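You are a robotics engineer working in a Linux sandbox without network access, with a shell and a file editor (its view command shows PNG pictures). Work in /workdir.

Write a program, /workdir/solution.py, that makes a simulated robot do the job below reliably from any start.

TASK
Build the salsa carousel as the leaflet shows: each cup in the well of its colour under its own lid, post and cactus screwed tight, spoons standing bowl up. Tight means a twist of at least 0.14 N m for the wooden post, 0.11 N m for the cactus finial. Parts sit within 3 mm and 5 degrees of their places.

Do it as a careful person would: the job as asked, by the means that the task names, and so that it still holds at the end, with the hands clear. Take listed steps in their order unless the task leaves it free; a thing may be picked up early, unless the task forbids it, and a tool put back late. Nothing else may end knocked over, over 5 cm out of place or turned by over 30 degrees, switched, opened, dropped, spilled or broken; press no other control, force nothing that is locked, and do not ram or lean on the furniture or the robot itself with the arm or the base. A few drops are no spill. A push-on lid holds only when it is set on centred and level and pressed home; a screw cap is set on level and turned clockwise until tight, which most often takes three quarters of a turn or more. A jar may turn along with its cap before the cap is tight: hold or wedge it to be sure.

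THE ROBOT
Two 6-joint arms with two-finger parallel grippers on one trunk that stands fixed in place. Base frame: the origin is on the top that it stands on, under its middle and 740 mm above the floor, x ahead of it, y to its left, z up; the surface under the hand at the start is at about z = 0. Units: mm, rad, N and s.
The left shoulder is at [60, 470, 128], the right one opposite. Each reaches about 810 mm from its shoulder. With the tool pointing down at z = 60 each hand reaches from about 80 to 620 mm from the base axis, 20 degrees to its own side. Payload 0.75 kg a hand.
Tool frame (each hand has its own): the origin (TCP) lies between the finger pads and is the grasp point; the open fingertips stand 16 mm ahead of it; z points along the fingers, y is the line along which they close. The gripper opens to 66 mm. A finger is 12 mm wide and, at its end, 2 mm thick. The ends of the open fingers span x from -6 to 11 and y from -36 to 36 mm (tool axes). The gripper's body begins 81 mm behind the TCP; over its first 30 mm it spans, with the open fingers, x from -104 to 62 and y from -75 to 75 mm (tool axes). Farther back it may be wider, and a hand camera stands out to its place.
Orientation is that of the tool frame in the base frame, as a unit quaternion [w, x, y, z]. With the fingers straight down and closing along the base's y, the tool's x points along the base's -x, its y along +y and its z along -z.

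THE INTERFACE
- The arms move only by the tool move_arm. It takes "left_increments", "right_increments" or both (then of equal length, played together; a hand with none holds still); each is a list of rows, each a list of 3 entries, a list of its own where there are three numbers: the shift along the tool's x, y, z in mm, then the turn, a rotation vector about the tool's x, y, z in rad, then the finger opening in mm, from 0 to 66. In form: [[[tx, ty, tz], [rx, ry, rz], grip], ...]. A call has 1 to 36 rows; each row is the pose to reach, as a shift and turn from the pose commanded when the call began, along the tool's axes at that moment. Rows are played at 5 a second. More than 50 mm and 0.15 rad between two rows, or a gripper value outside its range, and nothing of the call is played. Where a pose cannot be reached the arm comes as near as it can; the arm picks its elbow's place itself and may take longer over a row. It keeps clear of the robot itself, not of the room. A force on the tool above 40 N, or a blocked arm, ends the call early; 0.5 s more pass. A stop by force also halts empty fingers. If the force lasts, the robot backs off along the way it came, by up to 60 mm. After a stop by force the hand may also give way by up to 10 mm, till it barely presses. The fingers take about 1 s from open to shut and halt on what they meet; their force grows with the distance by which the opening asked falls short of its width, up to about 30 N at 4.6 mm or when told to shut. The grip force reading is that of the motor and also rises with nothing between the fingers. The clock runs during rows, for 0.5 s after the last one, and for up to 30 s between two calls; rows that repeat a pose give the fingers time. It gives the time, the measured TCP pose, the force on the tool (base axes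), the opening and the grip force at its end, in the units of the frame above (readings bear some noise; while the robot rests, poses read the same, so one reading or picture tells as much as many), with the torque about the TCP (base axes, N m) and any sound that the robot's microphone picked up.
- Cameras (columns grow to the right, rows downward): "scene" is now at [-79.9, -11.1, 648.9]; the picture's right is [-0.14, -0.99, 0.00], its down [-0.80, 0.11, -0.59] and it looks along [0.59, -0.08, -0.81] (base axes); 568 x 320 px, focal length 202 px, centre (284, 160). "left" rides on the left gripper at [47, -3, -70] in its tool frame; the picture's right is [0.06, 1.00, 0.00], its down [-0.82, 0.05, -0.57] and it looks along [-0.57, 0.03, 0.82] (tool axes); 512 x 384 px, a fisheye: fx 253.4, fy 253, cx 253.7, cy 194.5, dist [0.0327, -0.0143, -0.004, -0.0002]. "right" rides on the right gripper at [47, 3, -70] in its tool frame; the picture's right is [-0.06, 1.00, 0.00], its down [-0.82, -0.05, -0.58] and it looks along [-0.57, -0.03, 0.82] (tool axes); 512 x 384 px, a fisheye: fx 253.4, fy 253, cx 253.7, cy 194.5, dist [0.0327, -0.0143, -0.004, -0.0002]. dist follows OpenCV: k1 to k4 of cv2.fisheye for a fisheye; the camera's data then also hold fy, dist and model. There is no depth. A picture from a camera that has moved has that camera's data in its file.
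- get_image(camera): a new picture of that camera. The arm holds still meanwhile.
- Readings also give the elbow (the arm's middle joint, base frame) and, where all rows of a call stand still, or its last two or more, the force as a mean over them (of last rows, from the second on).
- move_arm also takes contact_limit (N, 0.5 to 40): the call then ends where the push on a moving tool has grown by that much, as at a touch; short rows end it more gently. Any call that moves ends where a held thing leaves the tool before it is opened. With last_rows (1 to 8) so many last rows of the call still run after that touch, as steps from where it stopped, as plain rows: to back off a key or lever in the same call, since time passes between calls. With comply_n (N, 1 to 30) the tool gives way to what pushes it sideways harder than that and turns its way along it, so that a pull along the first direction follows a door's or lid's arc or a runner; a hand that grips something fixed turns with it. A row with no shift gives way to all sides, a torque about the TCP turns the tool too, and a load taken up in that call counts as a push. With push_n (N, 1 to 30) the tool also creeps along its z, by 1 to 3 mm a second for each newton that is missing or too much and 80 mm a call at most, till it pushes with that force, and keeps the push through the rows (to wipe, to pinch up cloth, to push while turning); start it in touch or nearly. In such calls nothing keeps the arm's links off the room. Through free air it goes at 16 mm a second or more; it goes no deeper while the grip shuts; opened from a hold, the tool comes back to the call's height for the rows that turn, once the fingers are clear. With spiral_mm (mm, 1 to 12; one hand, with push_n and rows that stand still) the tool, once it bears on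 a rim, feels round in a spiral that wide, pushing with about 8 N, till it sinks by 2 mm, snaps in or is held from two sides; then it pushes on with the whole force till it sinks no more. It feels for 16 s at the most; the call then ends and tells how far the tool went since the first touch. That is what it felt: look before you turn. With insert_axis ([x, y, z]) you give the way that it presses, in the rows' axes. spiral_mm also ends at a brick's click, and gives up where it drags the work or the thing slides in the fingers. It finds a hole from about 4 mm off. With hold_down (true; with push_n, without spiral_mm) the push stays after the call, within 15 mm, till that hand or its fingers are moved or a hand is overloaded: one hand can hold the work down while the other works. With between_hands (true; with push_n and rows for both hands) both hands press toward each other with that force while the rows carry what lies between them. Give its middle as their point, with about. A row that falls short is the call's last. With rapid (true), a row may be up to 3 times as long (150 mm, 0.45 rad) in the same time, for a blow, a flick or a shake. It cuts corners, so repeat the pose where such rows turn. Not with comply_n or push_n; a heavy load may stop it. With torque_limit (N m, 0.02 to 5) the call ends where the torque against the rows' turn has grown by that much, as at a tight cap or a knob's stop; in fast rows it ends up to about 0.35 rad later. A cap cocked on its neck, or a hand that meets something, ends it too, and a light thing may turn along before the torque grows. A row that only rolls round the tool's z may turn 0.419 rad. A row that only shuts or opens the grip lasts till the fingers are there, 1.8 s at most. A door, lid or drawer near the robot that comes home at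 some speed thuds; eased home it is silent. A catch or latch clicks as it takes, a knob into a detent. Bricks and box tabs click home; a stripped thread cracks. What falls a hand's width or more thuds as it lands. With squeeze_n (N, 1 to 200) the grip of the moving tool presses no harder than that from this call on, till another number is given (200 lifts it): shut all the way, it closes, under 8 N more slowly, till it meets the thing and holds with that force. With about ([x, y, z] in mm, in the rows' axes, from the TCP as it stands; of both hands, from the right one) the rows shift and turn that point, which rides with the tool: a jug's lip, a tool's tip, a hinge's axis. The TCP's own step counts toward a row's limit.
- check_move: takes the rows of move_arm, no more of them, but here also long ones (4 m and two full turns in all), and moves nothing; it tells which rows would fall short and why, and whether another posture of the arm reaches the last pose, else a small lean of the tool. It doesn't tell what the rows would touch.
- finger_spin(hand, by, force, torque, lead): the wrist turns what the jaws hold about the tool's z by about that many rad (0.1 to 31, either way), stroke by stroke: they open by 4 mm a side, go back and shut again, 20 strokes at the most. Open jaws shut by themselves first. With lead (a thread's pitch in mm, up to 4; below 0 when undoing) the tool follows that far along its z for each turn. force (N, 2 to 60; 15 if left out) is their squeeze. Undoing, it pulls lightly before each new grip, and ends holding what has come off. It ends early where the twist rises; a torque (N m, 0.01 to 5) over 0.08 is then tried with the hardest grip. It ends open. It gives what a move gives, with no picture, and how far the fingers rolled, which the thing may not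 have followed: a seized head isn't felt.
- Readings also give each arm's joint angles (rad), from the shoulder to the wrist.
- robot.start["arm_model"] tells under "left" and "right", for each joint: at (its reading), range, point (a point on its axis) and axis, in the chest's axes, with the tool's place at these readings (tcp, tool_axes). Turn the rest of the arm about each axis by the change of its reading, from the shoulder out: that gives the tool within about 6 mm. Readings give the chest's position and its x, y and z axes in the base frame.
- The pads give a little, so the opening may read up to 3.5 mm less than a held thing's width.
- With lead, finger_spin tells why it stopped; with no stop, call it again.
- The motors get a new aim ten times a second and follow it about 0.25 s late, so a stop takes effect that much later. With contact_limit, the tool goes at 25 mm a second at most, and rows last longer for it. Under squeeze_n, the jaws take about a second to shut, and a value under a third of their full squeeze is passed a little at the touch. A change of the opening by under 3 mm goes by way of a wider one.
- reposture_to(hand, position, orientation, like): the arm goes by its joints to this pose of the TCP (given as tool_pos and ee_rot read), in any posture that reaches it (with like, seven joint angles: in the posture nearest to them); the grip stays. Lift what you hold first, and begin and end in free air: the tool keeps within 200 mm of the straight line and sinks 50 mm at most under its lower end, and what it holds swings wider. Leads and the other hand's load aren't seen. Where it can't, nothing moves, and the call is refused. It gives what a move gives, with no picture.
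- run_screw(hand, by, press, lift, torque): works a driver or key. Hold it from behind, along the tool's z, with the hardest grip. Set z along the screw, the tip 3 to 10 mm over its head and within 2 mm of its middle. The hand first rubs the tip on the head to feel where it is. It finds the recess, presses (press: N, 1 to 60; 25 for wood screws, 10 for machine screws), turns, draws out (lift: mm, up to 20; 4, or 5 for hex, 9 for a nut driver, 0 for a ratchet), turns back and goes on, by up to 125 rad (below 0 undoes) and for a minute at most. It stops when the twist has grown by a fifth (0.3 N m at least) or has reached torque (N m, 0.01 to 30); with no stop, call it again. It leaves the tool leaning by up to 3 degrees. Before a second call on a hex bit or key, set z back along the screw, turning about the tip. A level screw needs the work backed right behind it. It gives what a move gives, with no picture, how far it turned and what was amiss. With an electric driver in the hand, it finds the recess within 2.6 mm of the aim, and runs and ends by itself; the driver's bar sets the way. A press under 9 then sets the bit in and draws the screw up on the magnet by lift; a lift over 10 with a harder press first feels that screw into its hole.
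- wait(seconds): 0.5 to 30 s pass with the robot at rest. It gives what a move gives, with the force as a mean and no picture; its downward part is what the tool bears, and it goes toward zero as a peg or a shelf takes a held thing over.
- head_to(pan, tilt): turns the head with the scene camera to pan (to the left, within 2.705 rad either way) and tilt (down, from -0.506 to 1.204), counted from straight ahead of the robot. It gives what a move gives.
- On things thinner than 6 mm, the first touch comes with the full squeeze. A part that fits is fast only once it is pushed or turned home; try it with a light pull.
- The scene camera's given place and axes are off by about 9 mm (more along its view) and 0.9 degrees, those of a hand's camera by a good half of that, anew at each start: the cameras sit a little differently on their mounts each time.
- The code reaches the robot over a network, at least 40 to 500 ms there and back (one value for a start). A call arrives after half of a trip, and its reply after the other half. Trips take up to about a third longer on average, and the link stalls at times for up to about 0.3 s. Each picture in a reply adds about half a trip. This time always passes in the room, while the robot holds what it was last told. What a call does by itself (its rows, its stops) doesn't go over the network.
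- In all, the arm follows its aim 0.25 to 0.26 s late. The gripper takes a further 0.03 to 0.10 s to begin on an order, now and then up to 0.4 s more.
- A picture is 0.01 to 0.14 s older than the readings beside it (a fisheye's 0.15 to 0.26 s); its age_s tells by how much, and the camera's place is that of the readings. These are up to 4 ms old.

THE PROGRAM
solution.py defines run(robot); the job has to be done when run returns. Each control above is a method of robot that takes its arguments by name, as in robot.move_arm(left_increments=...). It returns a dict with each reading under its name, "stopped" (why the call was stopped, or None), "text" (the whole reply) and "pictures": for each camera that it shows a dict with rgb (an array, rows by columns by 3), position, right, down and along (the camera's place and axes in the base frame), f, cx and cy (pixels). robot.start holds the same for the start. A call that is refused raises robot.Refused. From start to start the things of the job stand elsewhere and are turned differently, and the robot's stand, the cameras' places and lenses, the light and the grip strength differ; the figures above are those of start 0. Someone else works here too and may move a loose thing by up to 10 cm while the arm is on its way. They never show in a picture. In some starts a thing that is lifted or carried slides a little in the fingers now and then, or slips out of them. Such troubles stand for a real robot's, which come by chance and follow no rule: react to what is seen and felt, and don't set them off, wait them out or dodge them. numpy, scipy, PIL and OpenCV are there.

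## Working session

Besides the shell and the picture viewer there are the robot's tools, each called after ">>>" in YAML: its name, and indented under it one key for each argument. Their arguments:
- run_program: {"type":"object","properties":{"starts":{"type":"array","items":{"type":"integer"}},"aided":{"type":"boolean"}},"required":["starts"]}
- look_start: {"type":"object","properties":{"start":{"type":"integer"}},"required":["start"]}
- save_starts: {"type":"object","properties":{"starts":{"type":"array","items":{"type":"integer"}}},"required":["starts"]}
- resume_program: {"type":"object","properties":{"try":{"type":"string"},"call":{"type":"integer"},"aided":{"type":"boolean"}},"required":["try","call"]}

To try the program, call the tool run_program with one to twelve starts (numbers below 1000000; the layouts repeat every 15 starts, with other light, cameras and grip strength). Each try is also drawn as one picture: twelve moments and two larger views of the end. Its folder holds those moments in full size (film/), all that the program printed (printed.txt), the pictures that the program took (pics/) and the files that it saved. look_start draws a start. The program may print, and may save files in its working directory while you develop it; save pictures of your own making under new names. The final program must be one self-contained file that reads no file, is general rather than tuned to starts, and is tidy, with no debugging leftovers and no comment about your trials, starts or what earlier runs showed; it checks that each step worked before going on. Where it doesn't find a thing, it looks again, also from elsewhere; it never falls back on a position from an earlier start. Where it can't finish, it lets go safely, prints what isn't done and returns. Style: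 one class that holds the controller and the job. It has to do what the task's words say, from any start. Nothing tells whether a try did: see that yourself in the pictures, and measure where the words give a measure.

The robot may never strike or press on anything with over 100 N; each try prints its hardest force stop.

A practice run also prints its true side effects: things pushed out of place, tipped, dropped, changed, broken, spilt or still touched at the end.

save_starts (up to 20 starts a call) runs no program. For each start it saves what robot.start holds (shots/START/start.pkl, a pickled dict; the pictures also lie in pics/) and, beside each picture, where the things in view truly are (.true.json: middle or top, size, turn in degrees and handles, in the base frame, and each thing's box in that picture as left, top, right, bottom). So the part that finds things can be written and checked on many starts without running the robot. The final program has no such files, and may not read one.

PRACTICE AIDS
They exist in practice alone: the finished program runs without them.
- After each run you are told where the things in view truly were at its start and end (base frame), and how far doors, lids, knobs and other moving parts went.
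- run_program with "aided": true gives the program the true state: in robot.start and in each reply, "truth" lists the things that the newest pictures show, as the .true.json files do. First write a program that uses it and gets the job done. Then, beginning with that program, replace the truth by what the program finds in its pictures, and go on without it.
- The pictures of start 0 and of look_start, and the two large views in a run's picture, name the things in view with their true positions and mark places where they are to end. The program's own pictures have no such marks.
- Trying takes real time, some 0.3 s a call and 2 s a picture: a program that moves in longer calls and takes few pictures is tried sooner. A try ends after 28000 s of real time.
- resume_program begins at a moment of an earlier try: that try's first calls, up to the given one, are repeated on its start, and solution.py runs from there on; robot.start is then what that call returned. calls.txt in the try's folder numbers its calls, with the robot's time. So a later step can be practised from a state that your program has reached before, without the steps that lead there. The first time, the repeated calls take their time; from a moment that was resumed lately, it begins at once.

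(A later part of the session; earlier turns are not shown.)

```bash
        around, aloft = (make_solids([*self.obstacles(arm, [arm.held]), (TABLE, pose(floor * UP))])
                         for floor in (0, far * (26 if arm.held else 66)))

        def room(start, end, solids, enough):
            least = np.inf
            for posture in [start, *self.joint_path(arm, [start, (start + end) / 2, end]), end]:
                least = min(least, self.clearance(arm, posture, balls, solids))
                if least < enough:
                    break
            return least

        ends = []
        for end in (arm.joints, joints):
            above = [(height, self.raised(arm, end, height)) for height in (0, 20, 45, 75, 115, 165, 230)]
            tightest = min(self.clearance(arm, end, balls, around) - 1.5, 6)
            ends.append([(height, posture) for height, posture in above
                         if posture is not None and room(end, posture, around, tightest) >= tightest])
        best = 4, None
        for (_, first), (_, second) in sorted(product(*ends), key=lambda pair: pair[0][0] + pair[1][0]):
            least = room(first, second, aloft, best[0] + 1)
            if least >= best[0] + 1:
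                best = least, [first, second]
            if least >= TRAVEL_ROOM:
                break
        if best[1] is None:
            raise RuntimeError(f"the {arm.name} arm finds no clear way")
        self.play(arm, self.joint_path(arm, [arm.expected, *best[1], joints]), opening, rests=2)

    def parking(self, arm):
        return self.joints_for(arm, pose((330, arm.chain.points[0][1], 250), DOWN))

    def park(self, but=None):
        for arm in self.arms:
            if arm is not but and abs(self.parking(arm) - arm.joints).max() > 0.15:
                self.travel(arm, self.parking(arm))

    def surroundings(self, arm, near, without=()):
        """The solids that the fingers may come right up to, and those that the hand should keep away from."""
        return (make_solids([(TABLE, np.eye(4)), *[(thing.body, self.place(thing)) for thing in near]]),
                make_solids([*self.scene([*near, *without]), *self.stands()]))

    def posture_cost(self, arm, tools, opening, close, apart):
        """How awkward the worst of these tool poses is; infinite unless all of them are in reach and clear."""
        postures = []
        for tool in tools:
            postures.append(solve_joints(arm.chain, tool, arm.error, 1))
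            if postures[-1] is None or abs(postures[-1][5]) > 2.9:
                return np.inf
        cost, balls = 0.0, hand_balls(opening)
        for joints in postures:
            room = self.clearance(arm, joints, balls, apart)
            if room < 2.5 or self.clearance(arm, joints, balls, close) < 0.3:
                return np.inf
            cost = max(cost, 12 / room + 8 * max(0.65 - joints[2], 0) + 0.3 * abs(joints[5]) + 0.5 * abs(joints[3]))
        return cost

    def hover(self, point, distance):
        """Aims a hand at a point from about this far, or further. Gives the arm, or None."""
        best = np.inf, None, None
        for arm in self.arms:
            solids, stretch = self.surroundings(arm, []), np.linalg.norm(arm.chain.points[0] - point) / 200
            for tilt, further in product((0, 20, -20, 40, -40, 55), (0, 50, 110)):
                cost = stretch + abs(tilt) / 20 + further / 50
                for azimuth in ROUND[::2] if cost < best[0] else ():
                    tool = pose(point) @ grasp_pose(grip(0, 0, (), pad=(distance + further) * UP), azimuth, tilt)
                    total = cost + self.posture_cost(arm, [tool], MAX_OPENING + 0, *solids)
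                    if total < best[0] and tool[2, 3] > 100:
                        best = total, arm, tool
        _, arm, tool = best
        if arm:
            self.park(but=arm)
            self.travel(arm, self.joints_for(arm, tool), MAX_OPENING)
        return arm
E
cat > p7_job.py <<'E'

    # ----- Knowing where things are

    def middle(self, thing):
        return apply(self.place(thing), thing.body.middle)

    def lose(self, thing):
        thing.refuted.append(self.place(thing))
        thing.found = thing.confirmed = False
        thing.seat = None

    def spot(self, arm, thing):
        """Looks for a thing at its known place and, failing that, wherever else the hand's camera sees.

        If what carries it does not show either, it is that which has been moved.
        """
        if self.look(arm, thing.marker):
            return True
        root = self.lineage(thing)[-1]
        lost = thing if root is thing or (root.marker is not thing and self.observe(arm.view, root.marker, 5.0)) else root
        self.lose(lost)
        if self.search(arm.view, lost) and not self.observe(arm.view, lost.marker):
            self.lose(lost)
        return lost.found

    def visit(self, thing):
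        """Has a close look at a thing, and another if it turns out to be elsewhere."""
        for _ in range(3):
            point = self.middle(thing)
            arm = self.hover(point, 150)
            if arm is None:
                self.lose(thing)
            if arm is None or not self.spot(arm, thing):
                return False
            if np.linalg.norm(self.middle(thing) - point) < 50:
                break
        return True

    def search_views(self, last):
        """Pictures of the table: by hand where a thing was last, by the head, and by hand all over."""
        grid = sorted((np.array([x, y, 0]) for x in (120, 300, 480) for y in range(-500, 501, 200)),
                      key=lambda point: np.linalg.norm(point - last))
        for number, point in enumerate([last * [1, 1, 0], *grid]):
            arm = self.hover(point, 210)
            if arm:
                yield self.photograph(arm)
            for pan, tilt in HEAD_ANGLES if number == 0 else ():
                self.park()
                self.read(self.robot.head_to(pan=pan, tilt=tilt))
                yield self.photograph()

    def find_lost(self):
        for thing in self.things.values():
            if not thing.found:
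                if not any(self.search(view, thing, least=0.35) and self.visit(thing)
                           for view in self.search_views(self.middle(thing))):
                    thing.refuted.clear()
                    raise RuntimeError(f"the {thing.name} cannot be found")

    def tour(self):
        """Has a close look at every thing, which also teaches how the arms err."""
        for thing in self.things.values():
            if thing.found and not thing.marker.confirmed and thing.name != "leaflet":
                self.visit(thing)
        self.find_lost()

    # ----- Choosing grasps

    def best_grasp(self, thing, families, sequel):
        """The arm and grasp that take a thing most easily, counting the cost of the sequel. None if none does."""
        where, best = self.place(thing), SimpleNamespace(cost=np.inf)
        solids = {arm.name: self.surroundings(arm, self.lineage(thing)) for arm in self.arms}
        options = [(abs(tilt) / 15 + self.dice.uniform(0, 1.5 * self.setbacks), arm, family, tilt, azimuth)
                   for arm in self.arms for family in families for tilt in family.tilts for azimuth in family.azimuths]
        for cost, arm, family, tilt, azimuth in sorted(options, key=lambda option: option[0]):
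            if cost + 0.5 >= best.cost:
                break
            grasp = grasp_pose(family, azimuth, tilt)
            cost += 10 * abs((where @ grasp)[2, 1]) + self.posture_cost(
                arm, approach(where @ grasp, family.way, 30 * (families is thing.grips)), family.opening, *solids[arm.name])
            if cost < best.cost:
                cost += sequel(arm, family, grasp)
            if cost < best.cost:
                best = SimpleNamespace(cost=cost, arm=arm, family=family, grasp=grasp, thing=thing)
        return best if best.cost < np.inf else None

    def seating(self, thing, host, seat):
        """A function that tells, for a grasp, the cost and the best spin of the thing in this seat."""
        goal = self.place(host) @ seat
        solids = {arm.name: self.surroundings(arm, self.lineage(host), [thing]) for arm in self.arms}
        entry, known = thing.entry if host else 0, {}

        def judge(arm, family, grasp):
            costs = []
            for degrees in thing.spins:
                tool = goal @ spin(degrees) @ grasp
                key = arm.name, *(tool.round(2) + 0).flat
                if key not in known:
                    known[key] = self.posture_cost(arm, approach(tool, family.way, entry + 22), family.width + 10,
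                                                   *solids[arm.name])
                costs.append((known[key], degrees))
            return min(costs)

        return judge

    def plan_transfer(self, thing, host, seat):
        judge = self.seating(thing, host, seat)
        return self.best_grasp(thing, thing.grips, lambda *grasp: judge(*grasp)[0])

    def plan_sweep(self, thing, families, motions):
        """Plans a grasp with which the thing, and all on it, can be taken through these motions."""
        moving = [other for other in self.things.values() if thing in self.lineage(other)]
        solids = {arm.name: self.surroundings(arm, [], moving + self.lineage(thing)) for arm in self.arms}

        def sequel(arm, family, grasp):
            tools = [motion @ self.place(thing) @ grasp for motion in motions]
            return self.posture_cost(arm, tools[:-1] + approach(tools[-1], family.way), family.opening, *solids[arm.name])

        return self.best_grasp(thing, families, sequel)

    # ----- Taking hold and letting go

    def reach_for(self, plan):
        """Brings the open fingers round a thing, looking on the way."""
        arm, thing, way = plan.arm, plan.thing, plan.family.way
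        self.park(but=arm)
        planned = self.place(thing) @ plan.grasp
        self.travel(arm, self.joints_for(arm, planned @ pose(way[0])), plan.family.opening)
        for number in range(5):
            if not self.spot(arm, thing) or strides(planned, self.place(thing) @ plan.grasp, np.repeat([15, 0.3], 3)) > 1:
                raise RuntimeError(f"the {thing.name} is not where it was")
            target, arm.family = self.place(thing) @ plan.grasp, plan.family
            if number == 0:
                self.slide(arm, target @ pose(way[1]))
            elif strides(arm.relative, target, np.repeat([1.3, 0.03], 3)) < 1:
                return
            else:
                self.home_in(arm, target, 0.9, 0.9)
        if strides(arm.relative, target, np.repeat([3, 0.06], 3)) > 1:
            raise RuntimeError(f"the fingers do not get round the {thing.name}")

    def close_on(self, plan):
        self.play(plan.arm, [], 0, rests=2)
        if not -4.5 < plan.arm.width - plan.family.width < 2.5:
            self.loosen(plan.thing, 5 * ON_TABLE)
            raise RuntimeError(f"the fingers did not close on the {plan.thing.name}")

    def pick(self, plan):
        arm, thing = plan.arm, plan.thing
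        self.reach_for(plan)
        self.close_on(plan)
        thing.origin, thing.seat = (thing.parent, thing.relative, plan.grasp), None
        self.attach(thing, arm)
        arm.held = thing
        self.loosen(thing, [1, 1, 0.5, 0.02, 0.03, 0.02], arm.relative @ pose(PAD))
        self.slide(arm, pose(30 * UP) @ arm.relative, step=6)
        self.loosen(arm, [0.3, 0.3, 1, 0.003, 0.003, 0.001])
        self.check_hold(arm)

    def check_hold(self, arm, *others):
        """Measures how the thing lies in the hand. It may have slid or swung between the pads."""
        self.loosen(arm.held, [0.8, 0.2, 0.8, 0.008, 0.03, 0.008], arm.relative @ pose(PAD))
        self.look(arm, arm.held, *others)
        if not arm.held.seen:
            raise RuntimeError(f"the {arm.held.name} is not in the hand as it should be")

    def withdraw(self, arm):
        """Opens the fingers and takes them out the way they came."""
        family, arm.family = arm.family, None
        self.play(arm, [], max(family.width + 10, min(arm.opening, family.opening)), rests=3)
        self.slide(arm, *[arm.relative @ pose(step) for step in family.way[::-1]])

    def let_go(self, arm, host):
        thing = arm.held
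        self.relax(arm)
        self.attach(thing, host)
        self.loosen(thing, ANYWHERE)
        arm.held = None
        self.withdraw(arm)

    # ----- Setting things in their places

    def over(self, arm, host, seat, height):
        """The tool pose that holds its thing this high above a seat."""
        return pose(height * UP) @ self.place(host) @ seat @ inverse(arm.held.relative)

    def offset(self, thing, host, seat):
        """Where a thing is against a seat, and the angle by which it leans."""
        where, goal = self.place(thing), self.place(host) @ seat
        return (where - goal)[:3, 3], np.arccos(min(where[:3, 2] @ goal[:3, 2], 1))

    def lower(self, arm, host, seat):
        """Lowers the held thing toward a seat till it bears on something. Gives the height left."""
        height = self.offset(arm.held, host, seat)[0][2]
        while True:
            height = max(height - 10, -3)
            self.slide(arm, self.over(arm, host, seat, height), step=3, free=False)
            left = self.offset(arm.held, host, seat)[0][2]
            if left - height > 4.5 or height == -3:
                return left

    def insert(self, arm, host, seat):
        """Lines the held thing up over a seat and lowers it in; if it catches, lines it up anew."""
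        thing, entry = arm.held, arm.held.entry if host else 0
        cost, degrees = self.seating(thing, host, seat)(arm, arm.family, inverse(thing.relative))
        if cost == np.inf:
            raise RuntimeError(f"the {thing.name} has swung too far in the hand")
        seat, marker = seat @ spin(degrees), [] if host is None else [self.lineage(host)[-1].marker]
        self.travel(arm, self.joints_for(arm, self.over(arm, host, seat, entry + 22)))
        for _ in range(3):
            self.check_hold(arm, *marker)
            if marker and not marker[0].seen and thing.name != "turntable":
                self.lose(self.lineage(host)[-1])
                raise RuntimeError(f"the {marker[0].name} is not where it was")
            self.slide(arm, self.over(arm, host, seat, entry + 12), step=4)
            self.check_hold(arm)
            self.home_in(arm, self.over(arm, host, seat, entry + 3), 0.8, 2)
            if self.lower(arm, host, seat) < 2.5 + 8 * (thing.twist > 0):
                return
            self.slide(arm, self.over(arm, host, seat, entry + 22), step=6)
        raise RuntimeError(f"the {thing.name} does not go into its place")

    def sits(self, thing, seat):
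        shift, lean = self.offset(thing, self.things[thing.host], seat)
        return np.hypot(*shift[:2]) < 2.7 and -3 < shift[2] < 2.5 + 8 * (thing.twist > 0) and lean < 0.075

    def confirm(self, arm, thing, seat):
        self.loosen(self.things["foot"], 0.7 * ON_TABLE)
        self.loosen(self.things["turntable"], [0, 0, 0, 0, 0, 0.015])
        if not self.spot(arm, thing) or not self.sits(thing, seat):
            raise RuntimeError(f"the {thing.name} does not sit in its place")
        thing.seat = seat
        upright = pose(seat[:3, 3], align(thing.relative[:3, 2], UP) @ thing.relative[:3, :3])
        lateral = 1.5 if thing.host.endswith(("cup", "turntable")) else 0.4
        self.tie(thing, self.things[thing.host], upright,
                 np.diag([1 / lateral, 1 / lateral, 0 if thing.twist else 1 / 0.3, 1 / 0.01, 1 / 0.01, 0]) ** 2)
        if thing.name == "turntable":
            thing.parent.marker = thing

    def put_back(self, arm):
        """Sets the held thing down where it was taken from."""
        host, relative, grasp = arm.held.origin
        seat = pose(relative[:3, 3], (relative @ grasp @ arm.held.relative)[:3, :3])
        self.travel(arm, self.joints_for(arm, self.over(arm, host, seat, 36)))
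        self.home_in(arm, self.over(arm, host, seat, 27), 0.8, 2)
        self.lower(arm, host, seat)
        self.let_go(arm, host)

    def set_aside(self, thing, goal=None):
        """Stands a thing on a free spot of the table, from which it can be taken on to a goal."""
        foot = self.place(self.things["foot"])
        solids = make_solids([*self.scene([thing]), *self.stands(), (self.things["turntable"].body, foot)])
        spots = np.array(list(product(range(140, 441, 20), range(-360, 361, 20), [8])), float)
        stretch = np.array([np.linalg.norm(spots - arm.chain.points[0], axis=1) for arm in self.arms])
        strain = (np.abs(stretch - 380) / 6).max(0) if goal else np.linalg.norm(spots - self.middle(thing), axis=1) / 20
        merit, kept = np.minimum(distances(solids, spots), thing.body.bound + 25) - strain / 4, (thing.parent, thing.relative)
        for _ in range(8):
            spot = spots[merit.argmax()]
            merit[np.linalg.norm(spots - spot, axis=1) < 50] = -np.inf
            seat = pose(spot * [1, 1, 0])
            plan = distances(solids, spot[None])[0] > 38 and self.plan_transfer(thing, None, seat)
            if plan and goal:
                thing.parent, thing.relative = None, seat
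                onward = self.plan_transfer(thing, *goal)
                thing.parent, thing.relative = kept
                plan = onward and plan
            if plan:
                self.pick(plan)
                self.insert(plan.arm, None, seat)
                self.let_go(plan.arm, None)
                self.spot(plan.arm, thing)
                return
        raise RuntimeError(f"there is no way to take the {thing.name} on")

    # ----- Moving the carousel

    def clear_site(self, where):
        """Sets aside whatever lies where the turntable will stand over the foot."""
        for thing in self.things.values():
            if thing.grips and thing.parent is None and thing.name != "turntable":
                if np.linalg.norm((apply(self.place(thing), thing.body.points) - where[:3, 3])[:, :2], axis=1).min() < 109:
                    self.set_aside(thing)

    def draw_near(self):
        """Slides the foot a little toward a shoulder if it stands too far off for an upright hand."""
        foot = self.things["foot"]
        gaps = sorted(((arm.chain.points[0] - self.place(foot)[:3, 3]) * [1, 1, 0] for arm in self.arms), key=np.linalg.norm)
        if np.linalg.norm(gaps[0]) < SCREW_REACH or foot.tight:
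            return
        fixed = make_solids(self.scene([thing for thing in self.things.values() if thing.grips or thing is foot]))
        rim = apply(self.place(foot), self.things["turntable"].body.points)
        shifts = [unit(gap) * min(np.linalg.norm(gap) - SCREW_REACH + 8, 43) for gap in gaps]
        shift = max(shifts, key=lambda each: min(distances(fixed, rim + each).min(), 6))
        self.clear_site(pose(shift) @ self.place(foot))
        plan = self.plan_sweep(foot, DRAG_GRIPS, [pose(shift)])
        if plan is None:
            raise RuntimeError("no grasp slides the foot nearer")
        self.reach_for(plan)
        self.close_on(plan)
        self.attach(foot, plan.arm)
        try:
            self.slide(plan.arm, pose(shift) @ plan.arm.relative, step=3, free=False)
            self.relax(plan.arm)
        finally:
            self.put(foot, None, pose(self.place(foot)[:3, 3] * [1, 1, 0]), [3, 3, 0.1, 0.001, 0.001, 0.01])
            foot.tight = True
        self.withdraw(plan.arm)
        self.spot(plan.arm, foot)

    def bearing(self, thing, seat):
        """By how many degrees the turntable must turn for a seat to face the arm nearest to a thing."""
        centre = self.place(self.things["turntable"])[:3, 3]
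        shoulder = min((arm.chain.points[0] for arm in self.arms), key=lambda point: np.linalg.norm(point - self.middle(thing)))
        outward = (self.place(self.things[thing.host]) @ seat)[:3, 3] - centre
        return np.degrees(wrap(heading(shoulder - centre) - heading(outward))) if np.hypot(*outward[:2]) > 30 else 0.0

    def crank(self, degrees):
        """Turns the turntable by up to this much, with a socket between the loosely shut fingers."""
        table = self.things["turntable"]
        centre = self.place(table)[:3, 3]
        for stroke in np.sign(degrees) * np.unique(np.minimum(abs(degrees), (25, 45, 70, 100)))[::-1]:
            plan = self.plan_sweep(table, CRANK_GRIPS, [spin(part * stroke, centre) for part in (0.25, 0.5, 0.75, 1)])
            if plan and (plan.cost < 9 or abs(stroke) <= 25):
                break
        else:
            raise RuntimeError("no grasp turns the turntable")
        self.reach_for(plan)
        self.play(plan.arm, [], plan.family.width + 2.5, rests=2)
        centre, before = self.place(table)[:3, 3], plan.arm.relative
        try:
            self.orbit(plan.arm, centre, stroke, 4, rests=3)
        finally:
            turned = heading(apply(plan.arm.relative, PAD) - centre) - heading(apply(before, PAD) - centre)
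            table.relative = table.relative @ spin(np.degrees(turned))
            self.loosen(table, [0.3, 0.3, 0, 0.002, 0.002, 0.03])
        self.withdraw(plan.arm)
        self.spot(plan.arm, table)

    # ----- The job

    def seat_for(self, thing):
        taken = [other.seat for other in self.things.values() if other.host == thing.host and other is not thing]
        return min((seat for seat in thing.seats if not any(seat is other for other in taken)),
                   key=lambda seat: abs(self.bearing(thing, seat)))

    def fit(self, thing):
        """Takes a thing to its place, first turning the turntable or changing the grasp if need be."""
        host, seat = self.things[thing.host], self.seat_for(thing)
        for _ in range(7):
            plan = self.plan_transfer(thing, host, seat)
            easy = plan and plan.cost < 6 + abs(thing.grips[0].tilts[0]) / 15
            if not easy and abs(self.bearing(thing, seat)) > 20:
                self.crank(self.bearing(thing, seat))
            elif plan is None:
                self.set_aside(thing, (host, seat))
            else:
                self.pick(plan)
                self.insert(plan.arm, host, seat)
                self.let_go(plan.arm, host)
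                return self.confirm(plan.arm, thing, seat)
        raise RuntimeError(f"no grasp takes the {thing.name} to its place")

    def recover(self):
        """Puts back whatever is held and takes the hands out of the way."""
        for arm in self.arms:
            if arm.held:
                self.play(arm, [], rests=4)
                if arm.width > arm.family.width - 6:
                    self.put_back(arm)
                else:
                    self.attach(arm.held, None)
                    self.lose(arm.held)
                    arm.held = None
            if arm.family:
                self.withdraw(arm)

    def persist(self, step, *arguments):
        """Carries out a step, setting things right and trying again after each setback."""
        for self.setbacks in range(7):
            try:
                self.recover()
                return step(*arguments)
            except (RuntimeError, self.robot.Refused) as trouble:
                print(f"Setback: {trouble}.")
        raise RuntimeError("too many setbacks")

    def pending(self, stage):
        return [thing for thing in self.things.values() if thing.name.endswith(stage)
                and (thing.seat is None or (thing.twist and not thing.tight))]

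    def advance(self, stage):
        """Does one of the things that are left to do at a stage."""
        self.find_lost()
        thing = min(self.pending(stage), key=lambda each: abs(self.bearing(each, self.seat_for(each))))
        if stage == "ring":
            self.draw_near()
        if stage == "turntable":
            self.clear_site(self.place(self.things["foot"]))
        if thing.seat is None:
            self.fit(thing)
        if thing.twist:
            self.tighten(thing)

    def prepare(self):
        for arm in self.arms:
            self.calibrate_camera(arm)
            self.park(but=self.arms[1] if arm is self.arms[0] else None)
        self.survey()
E
python3 - <<'E'
def sub(f,a,b):
    s=open(f).read(); assert s.count(a)==1,(f,a,s.count(a)); open(f,'w').write(s.replace(a,b))
sub('/workdir/dev/p5_est.py','held=None, way=[], view=None','held=None, family=None, view=None')
sub('/workdir/dev/p5_est.py','refuted=[], setbacks=0,','refuted=[], origin=None,')
sub('/workdir/dev/p5_est.py','''        self.read(robot.start)
''','''        self.dice, self.setbacks = np.random.default_rng(0), 0
        self.read(robot.start)
''')
sub('/workdir/dev/p0_geom.py',"from functools import cache\n","")
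sub('/workdir/dev/p6_move.py',"MAX_OPENING + 0","MAX_OPENING")
sub('/workdir/dev/p5_est.py',"len(thing.yaws) == 1 else","len(marker.yaws) == 1 else")
E
cat > mock.py <<'E'
"""Dry run of the planning on the surveyed layouts, with a flawless robot."""
from lib import *
import traceback,io,contextlib
LAY=pickle.load(open('/workdir/dev/layouts.pkl','rb')); ST=pickle.load(open('/workdir/shots/1/start.pkl','rb'))
class Mock(CarouselBuilder):
    def __init__(s,lay):
        super().__init__(SimpleNamespace(start=ST,Refused=KeyError)); s.notes=[]; s.rows=0
        for n,t in s.things.items():
            if t in s.spoons: s.put(t,s.things['rack'],RACK_HOLES[s.spoons.index(t)],np.zeros(6))
            else: s.put(t,None,lay[n],np.zeros(6))
            t.confirmed=True
        for a in s.arms: a.joints=a.expected=a.command=s.parking(a); a.relative=forward(a.chain,a.joints)[0]
    def play(s,arm,path,opening=None,rests=1,free=True,**o):
        if opening is not None: arm.opening=min(opening,66); arm.width=arm.opening or arm.family.width
        s.rows+=len(path)+rests+2.5
        if len(path):
            assert abs(np.diff([arm.joints,*path],axis=0)).max()<.6,'jump'
            arm.joints=arm.expected=path[-1]; arm.relative=forward(arm.chain,arm.joints)[0]
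        return {'stopped':None}
    def look(s,arm,*w):
        for t in w: t.seen=True
        return True
    def tie(s,*a): pass
    def attach(s,n,p): w=s.place(n); n.parent,n.relative=p,inverse(s.place(p))@w
    def relax(s,arm): pass
    def lower(s,arm,host,seat): s.slide(arm,s.over(arm,host,seat,0),step=3); return 0
    def pick(s,p): s.notes.append(f"{p.thing.name.replace(' ','')[:2]+p.thing.name[-3:]}:{p.arm.name[0]}{np.degrees(np.arccos(min(1,-p.grasp[2,2]))):.0f}/{p.cost:.1f}"); super().pick(p)
    def crank(s,d): s.notes.append(f'CRANK{d:.0f}'); super().crank(d)
    def set_aside(s,t,g=None): s.notes.append('ASIDE' if g else 'CLEAR'); super().set_aside(t,g)
    def plan_sweep(s,t,f,m):
        p=super().plan_sweep(t,f,m); s.notes.append('('+(f"{t.name[:4]} {p.arm.name[0]}{np.degrees(np.arccos(min(1,-p.grasp[2,2]))):.0f}/{p.cost:.1f}" if p else 'none')+')'); return p
    def tighten(s,t):
        p=s.plan_sweep(t,t.screw_grips,[spin(-d,s.place(t)[:3,3]) for d in range(30,181,30)])
        if p is None: raise RuntimeError('no screw grasp')
        s.reach_for(p); s.withdraw(p.arm); t.tight=True
def dry(k,lay):
    b=Mock(lay); t0=time.time(); out=io.StringIO()
    try:
        with contextlib.redirect_stdout(out):
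            for st in STAGES:
                while b.pending(st): b.persist(b.advance,st)
        r='OK'
    except RuntimeError as e: r='FAILED'
    except Exception: r=traceback.format_exc()
    print(k,r,round(time.time()-t0),'s cpu',round(b.rows/5),'s;',' '.join(b.notes),sorted(set(out.getvalue().split('\n')[:-1])),flush=True); return b
if __name__=='__main__':
    for k in map(int,sys.argv[1:]): dry(k,LAY[k])
E
sed -i "s/out\[k\]={n:b.place(t) for n,t in b.things.items() if t.found}/out[k]={n:b.place(t) for n,t in b.things.items() if t.found}\n    if k==5: out[k]['ring']=pose((400,325,0))\n    if k==14: out[k]['peg block']=pose((440,440,0),turn_z(1.57))/; s/if k==1: b.__dict__.*/if k==1: out[k]=pickle.load(open('layouts.pkl','rb'))[1]; continue/" mk_layouts.py; python3 mk_layouts.py | cut -c1-200
```

```text
0 turntable:169,286 foot:268,41 rack:426,-127 peg block:438,450 leaflet:510,62 cactus:380,223L post:251,-598L ring:391,267 collar:475,179 []
2 turntable:243,278 foot:260,63 rack:432,-192 peg block:225,-568 leaflet:498,25 cactus:440,585 post:536,416 ring:425,174 collar:360,466 []
3 turntable:59,257 foot:194,33 rack:407,-197 peg block:414,401 leaflet:460,-30 cactus:471,370 post:366,453 ring:324,207 collar:253,367 []
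4 turntable:119,203 foot:406,2 rack:386,-260 peg block:437,345 leaflet:507,-6 cactus:448,454 post:330,404 ring:261,400 collar:306,258 []
5 turntable:126,259 foot:314,34 rack:372,-231 peg block:231,-560 leaflet:512,68 cactus:216,572 post:437,326L collar:251,429 ring:400,325 ['ring']
6 turntable:281,323 foot:388,77 rack:367,-258 peg block:440,443 leaflet:509,44 cactus:465,263 post:268,550 ring:243,106 collar:323,531 []
7 turntable:242,314 foot:286,53 rack:361,-246 peg block:430,440 leaflet:496,-40 cactus:503,371 post:417,556 ring:254,545 collar:504,475 []
8 turntable:223,201 foot:288,-20 rack:409,-285 peg block:442,351 leaflet:518,-9 cactus:471,147 post:492,376 ring:443,71 collar:241,422 []
9 turntable:112,275 foot:289,-11 rack:395,-307 peg block:438,354 leaflet:496,-25 cactus:395,157 post:460,161 ring:557,293 collar:307,364 []
10 turntable:162,188 foot:277,-49 rack:407,-308 peg block:436,343 leaflet:512,-52 cactus:439,27 post:117,360 ring:453,-35 collar:391,477 []
11 turntable:185,278 foot:380,73 rack:413,-173 peg block:446,453 leaflet:507,107 cactus:376,514 post:420,563 ring:560,393 collar:335,416 []
12 turntable:153,150 foot:273,-63 rack:391,-319 peg block:435,343 leaflet:496,33 cactus:492,424 post:217,363 ring:395,79 collar:347,465 []
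13 turntable:263,423 foot:140,131 rack:367,-201 peg block:435,446 leaflet:494,56 cactus:388,571L post:534,435 ring:554,342 collar:392,588 []
14 turntable:264,297 foot:299,30 rack:428,-219 peg block:440,440 leaflet:497,54 cactus:483,416 post:332,526 ring:446,217 collar:190,465 []
```

```bash
cd /workdir/dev; ls -la; wc -l p*.py; cat p0_geom.py p1_shapes.py
```

```text
total 324
drwxr-xr-x 3 agent agent  4096 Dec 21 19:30 .
drwxr-xr-x 7 agent agent  4096 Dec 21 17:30 ..
-rw-r--r-- 1 agent agent  1890 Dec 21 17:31 base0.py
-rw-r--r-- 1 agent agent   521 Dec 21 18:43 build.py
-rw-r--r-- 1 agent agent  2721 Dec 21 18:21 calib.py
-rw-r--r-- 1 agent agent  2203 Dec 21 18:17 det1.py
-rw-r--r-- 1 agent agent  5930 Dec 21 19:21 devwrap.py
-rw-r--r-- 1 agent agent  4148 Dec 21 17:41 dv.py
-rw-r--r-- 1 agent agent  8013 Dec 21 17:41 eng.py
-rw-r--r-- 1 agent agent  1293 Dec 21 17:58 fing.py
-rw-r--r-- 1 agent agent  2988 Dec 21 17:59 fing2.py
-rw-r--r-- 1 agent agent  3098 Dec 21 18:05 fing3.py
-rw-r--r-- 1 agent agent  1668 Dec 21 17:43 fit2.py
-rw-r--r-- 1 agent agent  2024 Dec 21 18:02 fit3.py
-rw-r--r-- 1 agent agent  1589 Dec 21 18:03 fit4.py
-rw-r--r-- 1 agent agent   945 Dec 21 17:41 fit_tt.py
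-rw-r--r-- 1 agent agent  5120 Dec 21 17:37 geo.py
-rw-r--r-- 1 agent agent  2290 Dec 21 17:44 kin.py
-rw-r--r-- 1 agent agent 53272 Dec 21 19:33 layouts.pkl
-rw-r--r-- 1 agent agent  2164 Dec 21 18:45 lib.py
-rw-r--r-- 1 agent agent  1054 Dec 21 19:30 mk_layouts.py
-rw-r--r-- 1 agent agent  2761 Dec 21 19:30 mock.py
-rw-r--r-- 1 agent agent  1331 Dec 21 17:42 models0.py
-rw-r--r-- 1 agent agent  1209 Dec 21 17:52 mot.py
-rw-r--r-- 1 agent agent   815 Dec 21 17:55 mot2.py
drwxr-xr-x 2 agent agent  4096 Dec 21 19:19 old
-rw-r--r-- 1 agent agent  3251 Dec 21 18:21 old_p3_kin.py
-rw-r--r-- 1 agent agent  2246 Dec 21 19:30 p0_geom.py
-rw-r--r-- 1 agent agent  5985 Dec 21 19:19 p1_shapes.py
-rw-r--r-- 1 agent agent 17754 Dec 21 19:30 p2_vision.py
-rw-r--r-- 1 agent agent  9385 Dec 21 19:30 p3_kin.py
-rw-r--r-- 1 agent agent  4803 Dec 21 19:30 p4_parts.py
-rw-r--r-- 1 agent agent 16782 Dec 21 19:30 p5_est.py
-rw-r--r-- 1 agent agent  9878 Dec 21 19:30 p6_move.py
-rw-r--r-- 1 agent agent 20295 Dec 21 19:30 p7_job.py
-rw-r--r-- 1 agent agent   459 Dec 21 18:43 s1.py
-rw-r--r-- 1 agent agent  4439 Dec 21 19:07 shape.py
-rw-r--r-- 1 agent agent   928 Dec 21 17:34 sheet.py
-rw-r--r-- 1 agent agent  1903 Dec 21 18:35 t_cups.py
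-rw-r--r-- 1 agent agent   727 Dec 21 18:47 t_fing.py
-rw-r--r-- 1 agent agent   438 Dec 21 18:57 t_play.py
-rw-r--r-- 1 agent agent   731 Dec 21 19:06 t_replay.py
-rw-r--r-- 1 agent agent  1163 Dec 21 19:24 t_survey.py
-rw-r--r-- 1 agent agent   966 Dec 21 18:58 t_tau.py
-rw-r--r-- 1 agent agent   950 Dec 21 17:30 undist.py
   85 p0_geom.py
  102 p1_shapes.py
  310 p2_vision.py
  169 p3_kin.py
   85 p4_parts.py
  291 p5_est.py
  180 p6_move.py
  408 p7_job.py
 1630 total
"""Builds the salsa carousel with two arms, guided by the head and hand cameras."""
from copy import copy
from itertools import combinations, product
from types import SimpleNamespace

import cv2
import numpy as np
from scipy.linalg import block_diag
from scipy.spatial.transform import Rotation

# ---------------------------------------------------------------------------------------------
# Poses: 4 x 4 matrices in mm. A twist is (shift, rotation vector) about a given point.

UP = np.array([0.0, 0.0, 1.0])


def pose(position=(0, 0, 0), rotation=None):
    matrix = np.eye(4)
    matrix[:3, 3] = position
    if rotation is not None:
        matrix[:3, :3] = rotation
    return matrix


def turn(vector):
    return cv2.Rodrigues(np.asarray(vector, float).reshape(3, 1))[0]


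def turn_vector(rotation):
    return Rotation.from_matrix(rotation).as_rotvec()


def turn_z(angle):
    return turn([0, 0, angle])


def rotation_of(columns):
    u, _, vt = np.linalg.svd(np.asarray(columns, float))
    return u @ vt


def inverse(matrix):
    return pose(-matrix[:3, :3].T @ matrix[:3, 3], matrix[:3, :3].T)


def apply(matrix, points):
    return np.asarray(points, float) @ matrix[:3, :3].T + matrix[:3, 3]


def twisted(matrix, twist, about=None):
    about = matrix[:3, 3] if about is None else about
    rotation = turn(twist[3:])
    return pose(about + rotation @ (matrix[:3, 3] - about) + twist[:3], rotation @ matrix[:3, :3])


def twist_between(start, end):
    return np.r_[end[:3, 3] - start[:3, 3], turn_vector(end[:3, :3] @ start[:3, :3].T)]


def unit(vector):
    vector = np.asarray(vector, float)
    return vector / (np.linalg.norm(vector, axis=-1, keepdims=True) + 1e-12)


def align(source, target):
    """The smallest rotation that takes one direction to another."""
    axis = np.cross(source, target)
    return turn(unit(axis) * np.arctan2(np.linalg.norm(axis), np.dot(source, target)))


def wrap(angle, period=2 * np.pi):
    return (angle + period / 2) % period - period / 2


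def heading(vector):
    return np.arctan2(vector[1], vector[0])


def level(angle):
    return np.array([np.cos(angle), np.sin(angle), 0.0])


def skew(v):
    return np.array([[0, -v[2], v[1]], [v[2], 0, -v[0]], [-v[1], v[0], 0.0]])


# ---------------------------------------------------------------------------------------------
# Shapes of the parts, made of turned pieces and slabs. They serve both vision and planning.

COLOURS = dict(
    table=(170, 170, 170), red=(180, 80, 72), yellow=(215, 170, 70), green=(80, 132, 88), blue=(72, 100, 152),
    wood=(155, 105, 73), pine=(195, 158, 112), hole=(45, 28, 15), brass=(215, 175, 70), bronze=(115, 72, 20),
    white=(242, 238, 232), shade=(80, 72, 62), iron=(68, 66, 64), steel=(170, 170, 172), cream=(170, 163, 145),
    glaze=(128, 118, 102), teal=(55, 150, 140), paper=(215, 212, 200), print=(110, 75, 45), mixed=(150, 145, 130))
MATERIAL = {name: number for number, name in enumerate(COLOURS)}
WELL_COLOURS = ("yellow", "blue", "green", "red")
WELLS = [67.3 * level(np.pi / 4 + k * np.pi / 2) + 10 * UP for k in range(4)]
SOCKETS = [pose(86.3 * level(k * np.pi / 2) + 10 * UP, turn_z((k + 1) * np.pi / 2)) for k in range(4)]
RACK_HOLES = [pose((x, 0, 8)) for x in (-75, -25, 25, 75)]
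SIDEWAYS = turn([0, np.pi / 2, 0])


def lathe(profile, position=(0, 0, 0), rotation=None):
    """A turned piece. Each entry is (radius, height), with the material where a new one begins."""
    outline = np.array([entry[:2] for entry in profile], float)
    names = []
    for entry in profile[:-1]:
        names.append(entry[2] if len(entry) > 2 else names[-1])
    radius, middle = outline[:, 0].max(), (outline[:, 1].min() + outline[:, 1].max()) / 2
    return SimpleNamespace(
        outline=outline - [0, middle], material=np.array([MATERIAL[name] for name in names]),
        pose=pose(position, rotation) @ pose(middle * UP), half=np.array([radius, radius, np.ptp(outline[:, 1]) / 2]))


def rod(radius, low, high, material, position=(0, 0, 0), rotation=None):
    return lathe([(0, low, material), (radius, low), (radius, high), (0, high)], position, rotation)


def slab(size, material, position, rotation=None):
    return SimpleNamespace(outline=None, material=MATERIAL[material], pose=pose(position, rotation),
                           half=np.array(size) / 2)


def rim_points(piece):
    """Points round the two ends and the waist of a piece."""
    if piece.outline is None:
        return apply(piece.pose, np.array(list(product((-1, 1), repeat=3))) * piece.half)
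    count = int(np.clip(piece.half[0] / 2, 8, 48))
    circle = np.array([level(angle) for angle in np.arange(count) * 2 * np.pi / count])
    heights = np.linspace(-1, 1, 2 + int(piece.half[2] / 8))
    return apply(piece.pose, np.vstack([(circle + height * UP) * piece.half for height in heights]))


def make_body(*pieces):
    points = np.vstack([rim_points(piece) for piece in pieces])
    middle = (points.min(0) + points.max(0)) / 2
    return SimpleNamespace(pieces=pieces, points=points, middle=middle,
                           bound=np.linalg.norm(points - middle, axis=1).max() + 1)


def turntable_body():
    wells = [lathe([(28, 0, colour), (28, 4.4), (23.7, 4.4), (23.25, 0)], place)
             for colour, place in zip(WELL_COLOURS, WELLS)]
    sockets = [lathe([(10.5, 0, "bronze"), (10.5, 23.4, "brass"), (7.5, 23.4), (5.9, 21.5, "hole"), (5.9, 0)],
                     place[:3, 3]) for place in SOCKETS]
    return make_body(lathe([(6.4, 0, "wood"), (105, 0), (105, 10), (18, 10)]),
                     lathe([(18, 10, "wood"), (18, 34), (6.4, 34, "hole"), (6.4, 10), (6.4, 0)]), *wells, *sockets)


def cup_body(colour):
    return make_body(lathe([(0, 0, colour), (21.7, 0), (21.7, 5), (26, 12), (27.7, 21, "mixed"), (27.7, 28, "cream"),
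                            (27.7, 37.2, colour), (28.2, 44), (26.2, 46), (24, 44.8, "glaze"), (23, 25),
                            (18.55, 2.6, "shade"), (0, 2.6)]))


def lid_body(colour):
    return make_body(lathe([(0, 0, colour), (22.5, 0), (22.5, 4.2), (27.7, 4.2), (27.7, 7.4), (7, 12)]),
                     lathe([(7, 12, colour), (7, 26.5), (5.5, 28), (0, 28)]))


def cactus_body():
    limbs = [lathe([(0, 29, "green"), (5, 33), (5, 50), (3, 52.5), (0, 52.5)], (x, 0, 0)) for x in (-18.7, 18.7)]
    return make_body(lathe([(3, 6, "hole"), (3, 0, "brass"), (11, 0, "bronze"), (11, 11.5, "brass"), (7.8, 11.5)]),
                     lathe([(7.8, 11.5, "green"), (7.8, 58.3), (6.3, 61.1), (3.8, 62.3), (0, 62.3)]), *limbs,
                     lathe([(0, -20, "green"), (5, -14), (5, 14), (0, 20)], (0, 0, 30), SIDEWAYS))


def leaflet_body():
    lean = turn([0, 0.5, 0])
    pictures = [(150, 215, 33, "iron"), (50, 208, 33, "shade"), (-50, 223, 34, "print"), (-150, 212, 34, "mixed"),
                (150, 128, 30, "mixed"), (50, 128, 30, "mixed"), (-55, 125, 27, "mixed"), (-150, 122, 24, "mixed"),
                (150, 36, 24, "mixed"), (22, 42, 35, "print"), (-126, 45, 34, "print")]
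    return make_body(slab((8, 420, 310), "paper", lean @ [4, 0, 155], lean),
                     *[rod(radius, -0.5, 0, colour, lean @ [0, y, z], lean @ SIDEWAYS)
                       for y, z, radius, colour in pictures])


FOOT = make_body(lathe([(0, 0, "iron"), (70, 0), (70, 7), (30, 14), (6, 14)]),
                 lathe([(6, 14, "steel"), (6, 64), (4, 65), (4, 76), (3, 77), (0, 77)]))
RING = make_body(lathe([(6.4, 0, "white"), (27, 0, "glaze"), (27, 8, "white"), (6.4, 8, "shade"), (6.4, 0)]))
COLLAR = make_body(lathe([(6.4, 0, "brass"), (14, 0, "bronze"), (14, 8, "brass"), (6.4, 8, "hole"), (6.4, 0)]))
POST = make_body(lathe([(4, 8, "hole"), (4, 0, "brass"), (11.5, 0, "bronze"), (11.5, 12, "wood"), (11.5, 74.5),
                        (2.9, 74.5)]), lathe([(2.9, 74.5, "steel"), (2.9, 83), (0, 83)]))
SPOON = make_body(lathe([(0, 0, "teal"), (4, 0), (5.4, 2), (5.4, 66), (4, 70), (2, 70)]), rod(2, 70, 84, "mixed"),
                  *[rod(11.5, -4, 4, "mixed", (0, 0, z), turn([-np.pi / 2, 0, 0])) for z in (95, 105)])
RACK = make_body(slab((200, 56, 30), "pine", (0, 0, 15)))
PEG_BLOCK = make_body(slab((140, 56, 15), "pine", (0, 0, 7.5)), *[rod(3, 15, 27, "pine", (x, 0, 0)) for x in (-36, 36)])
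```

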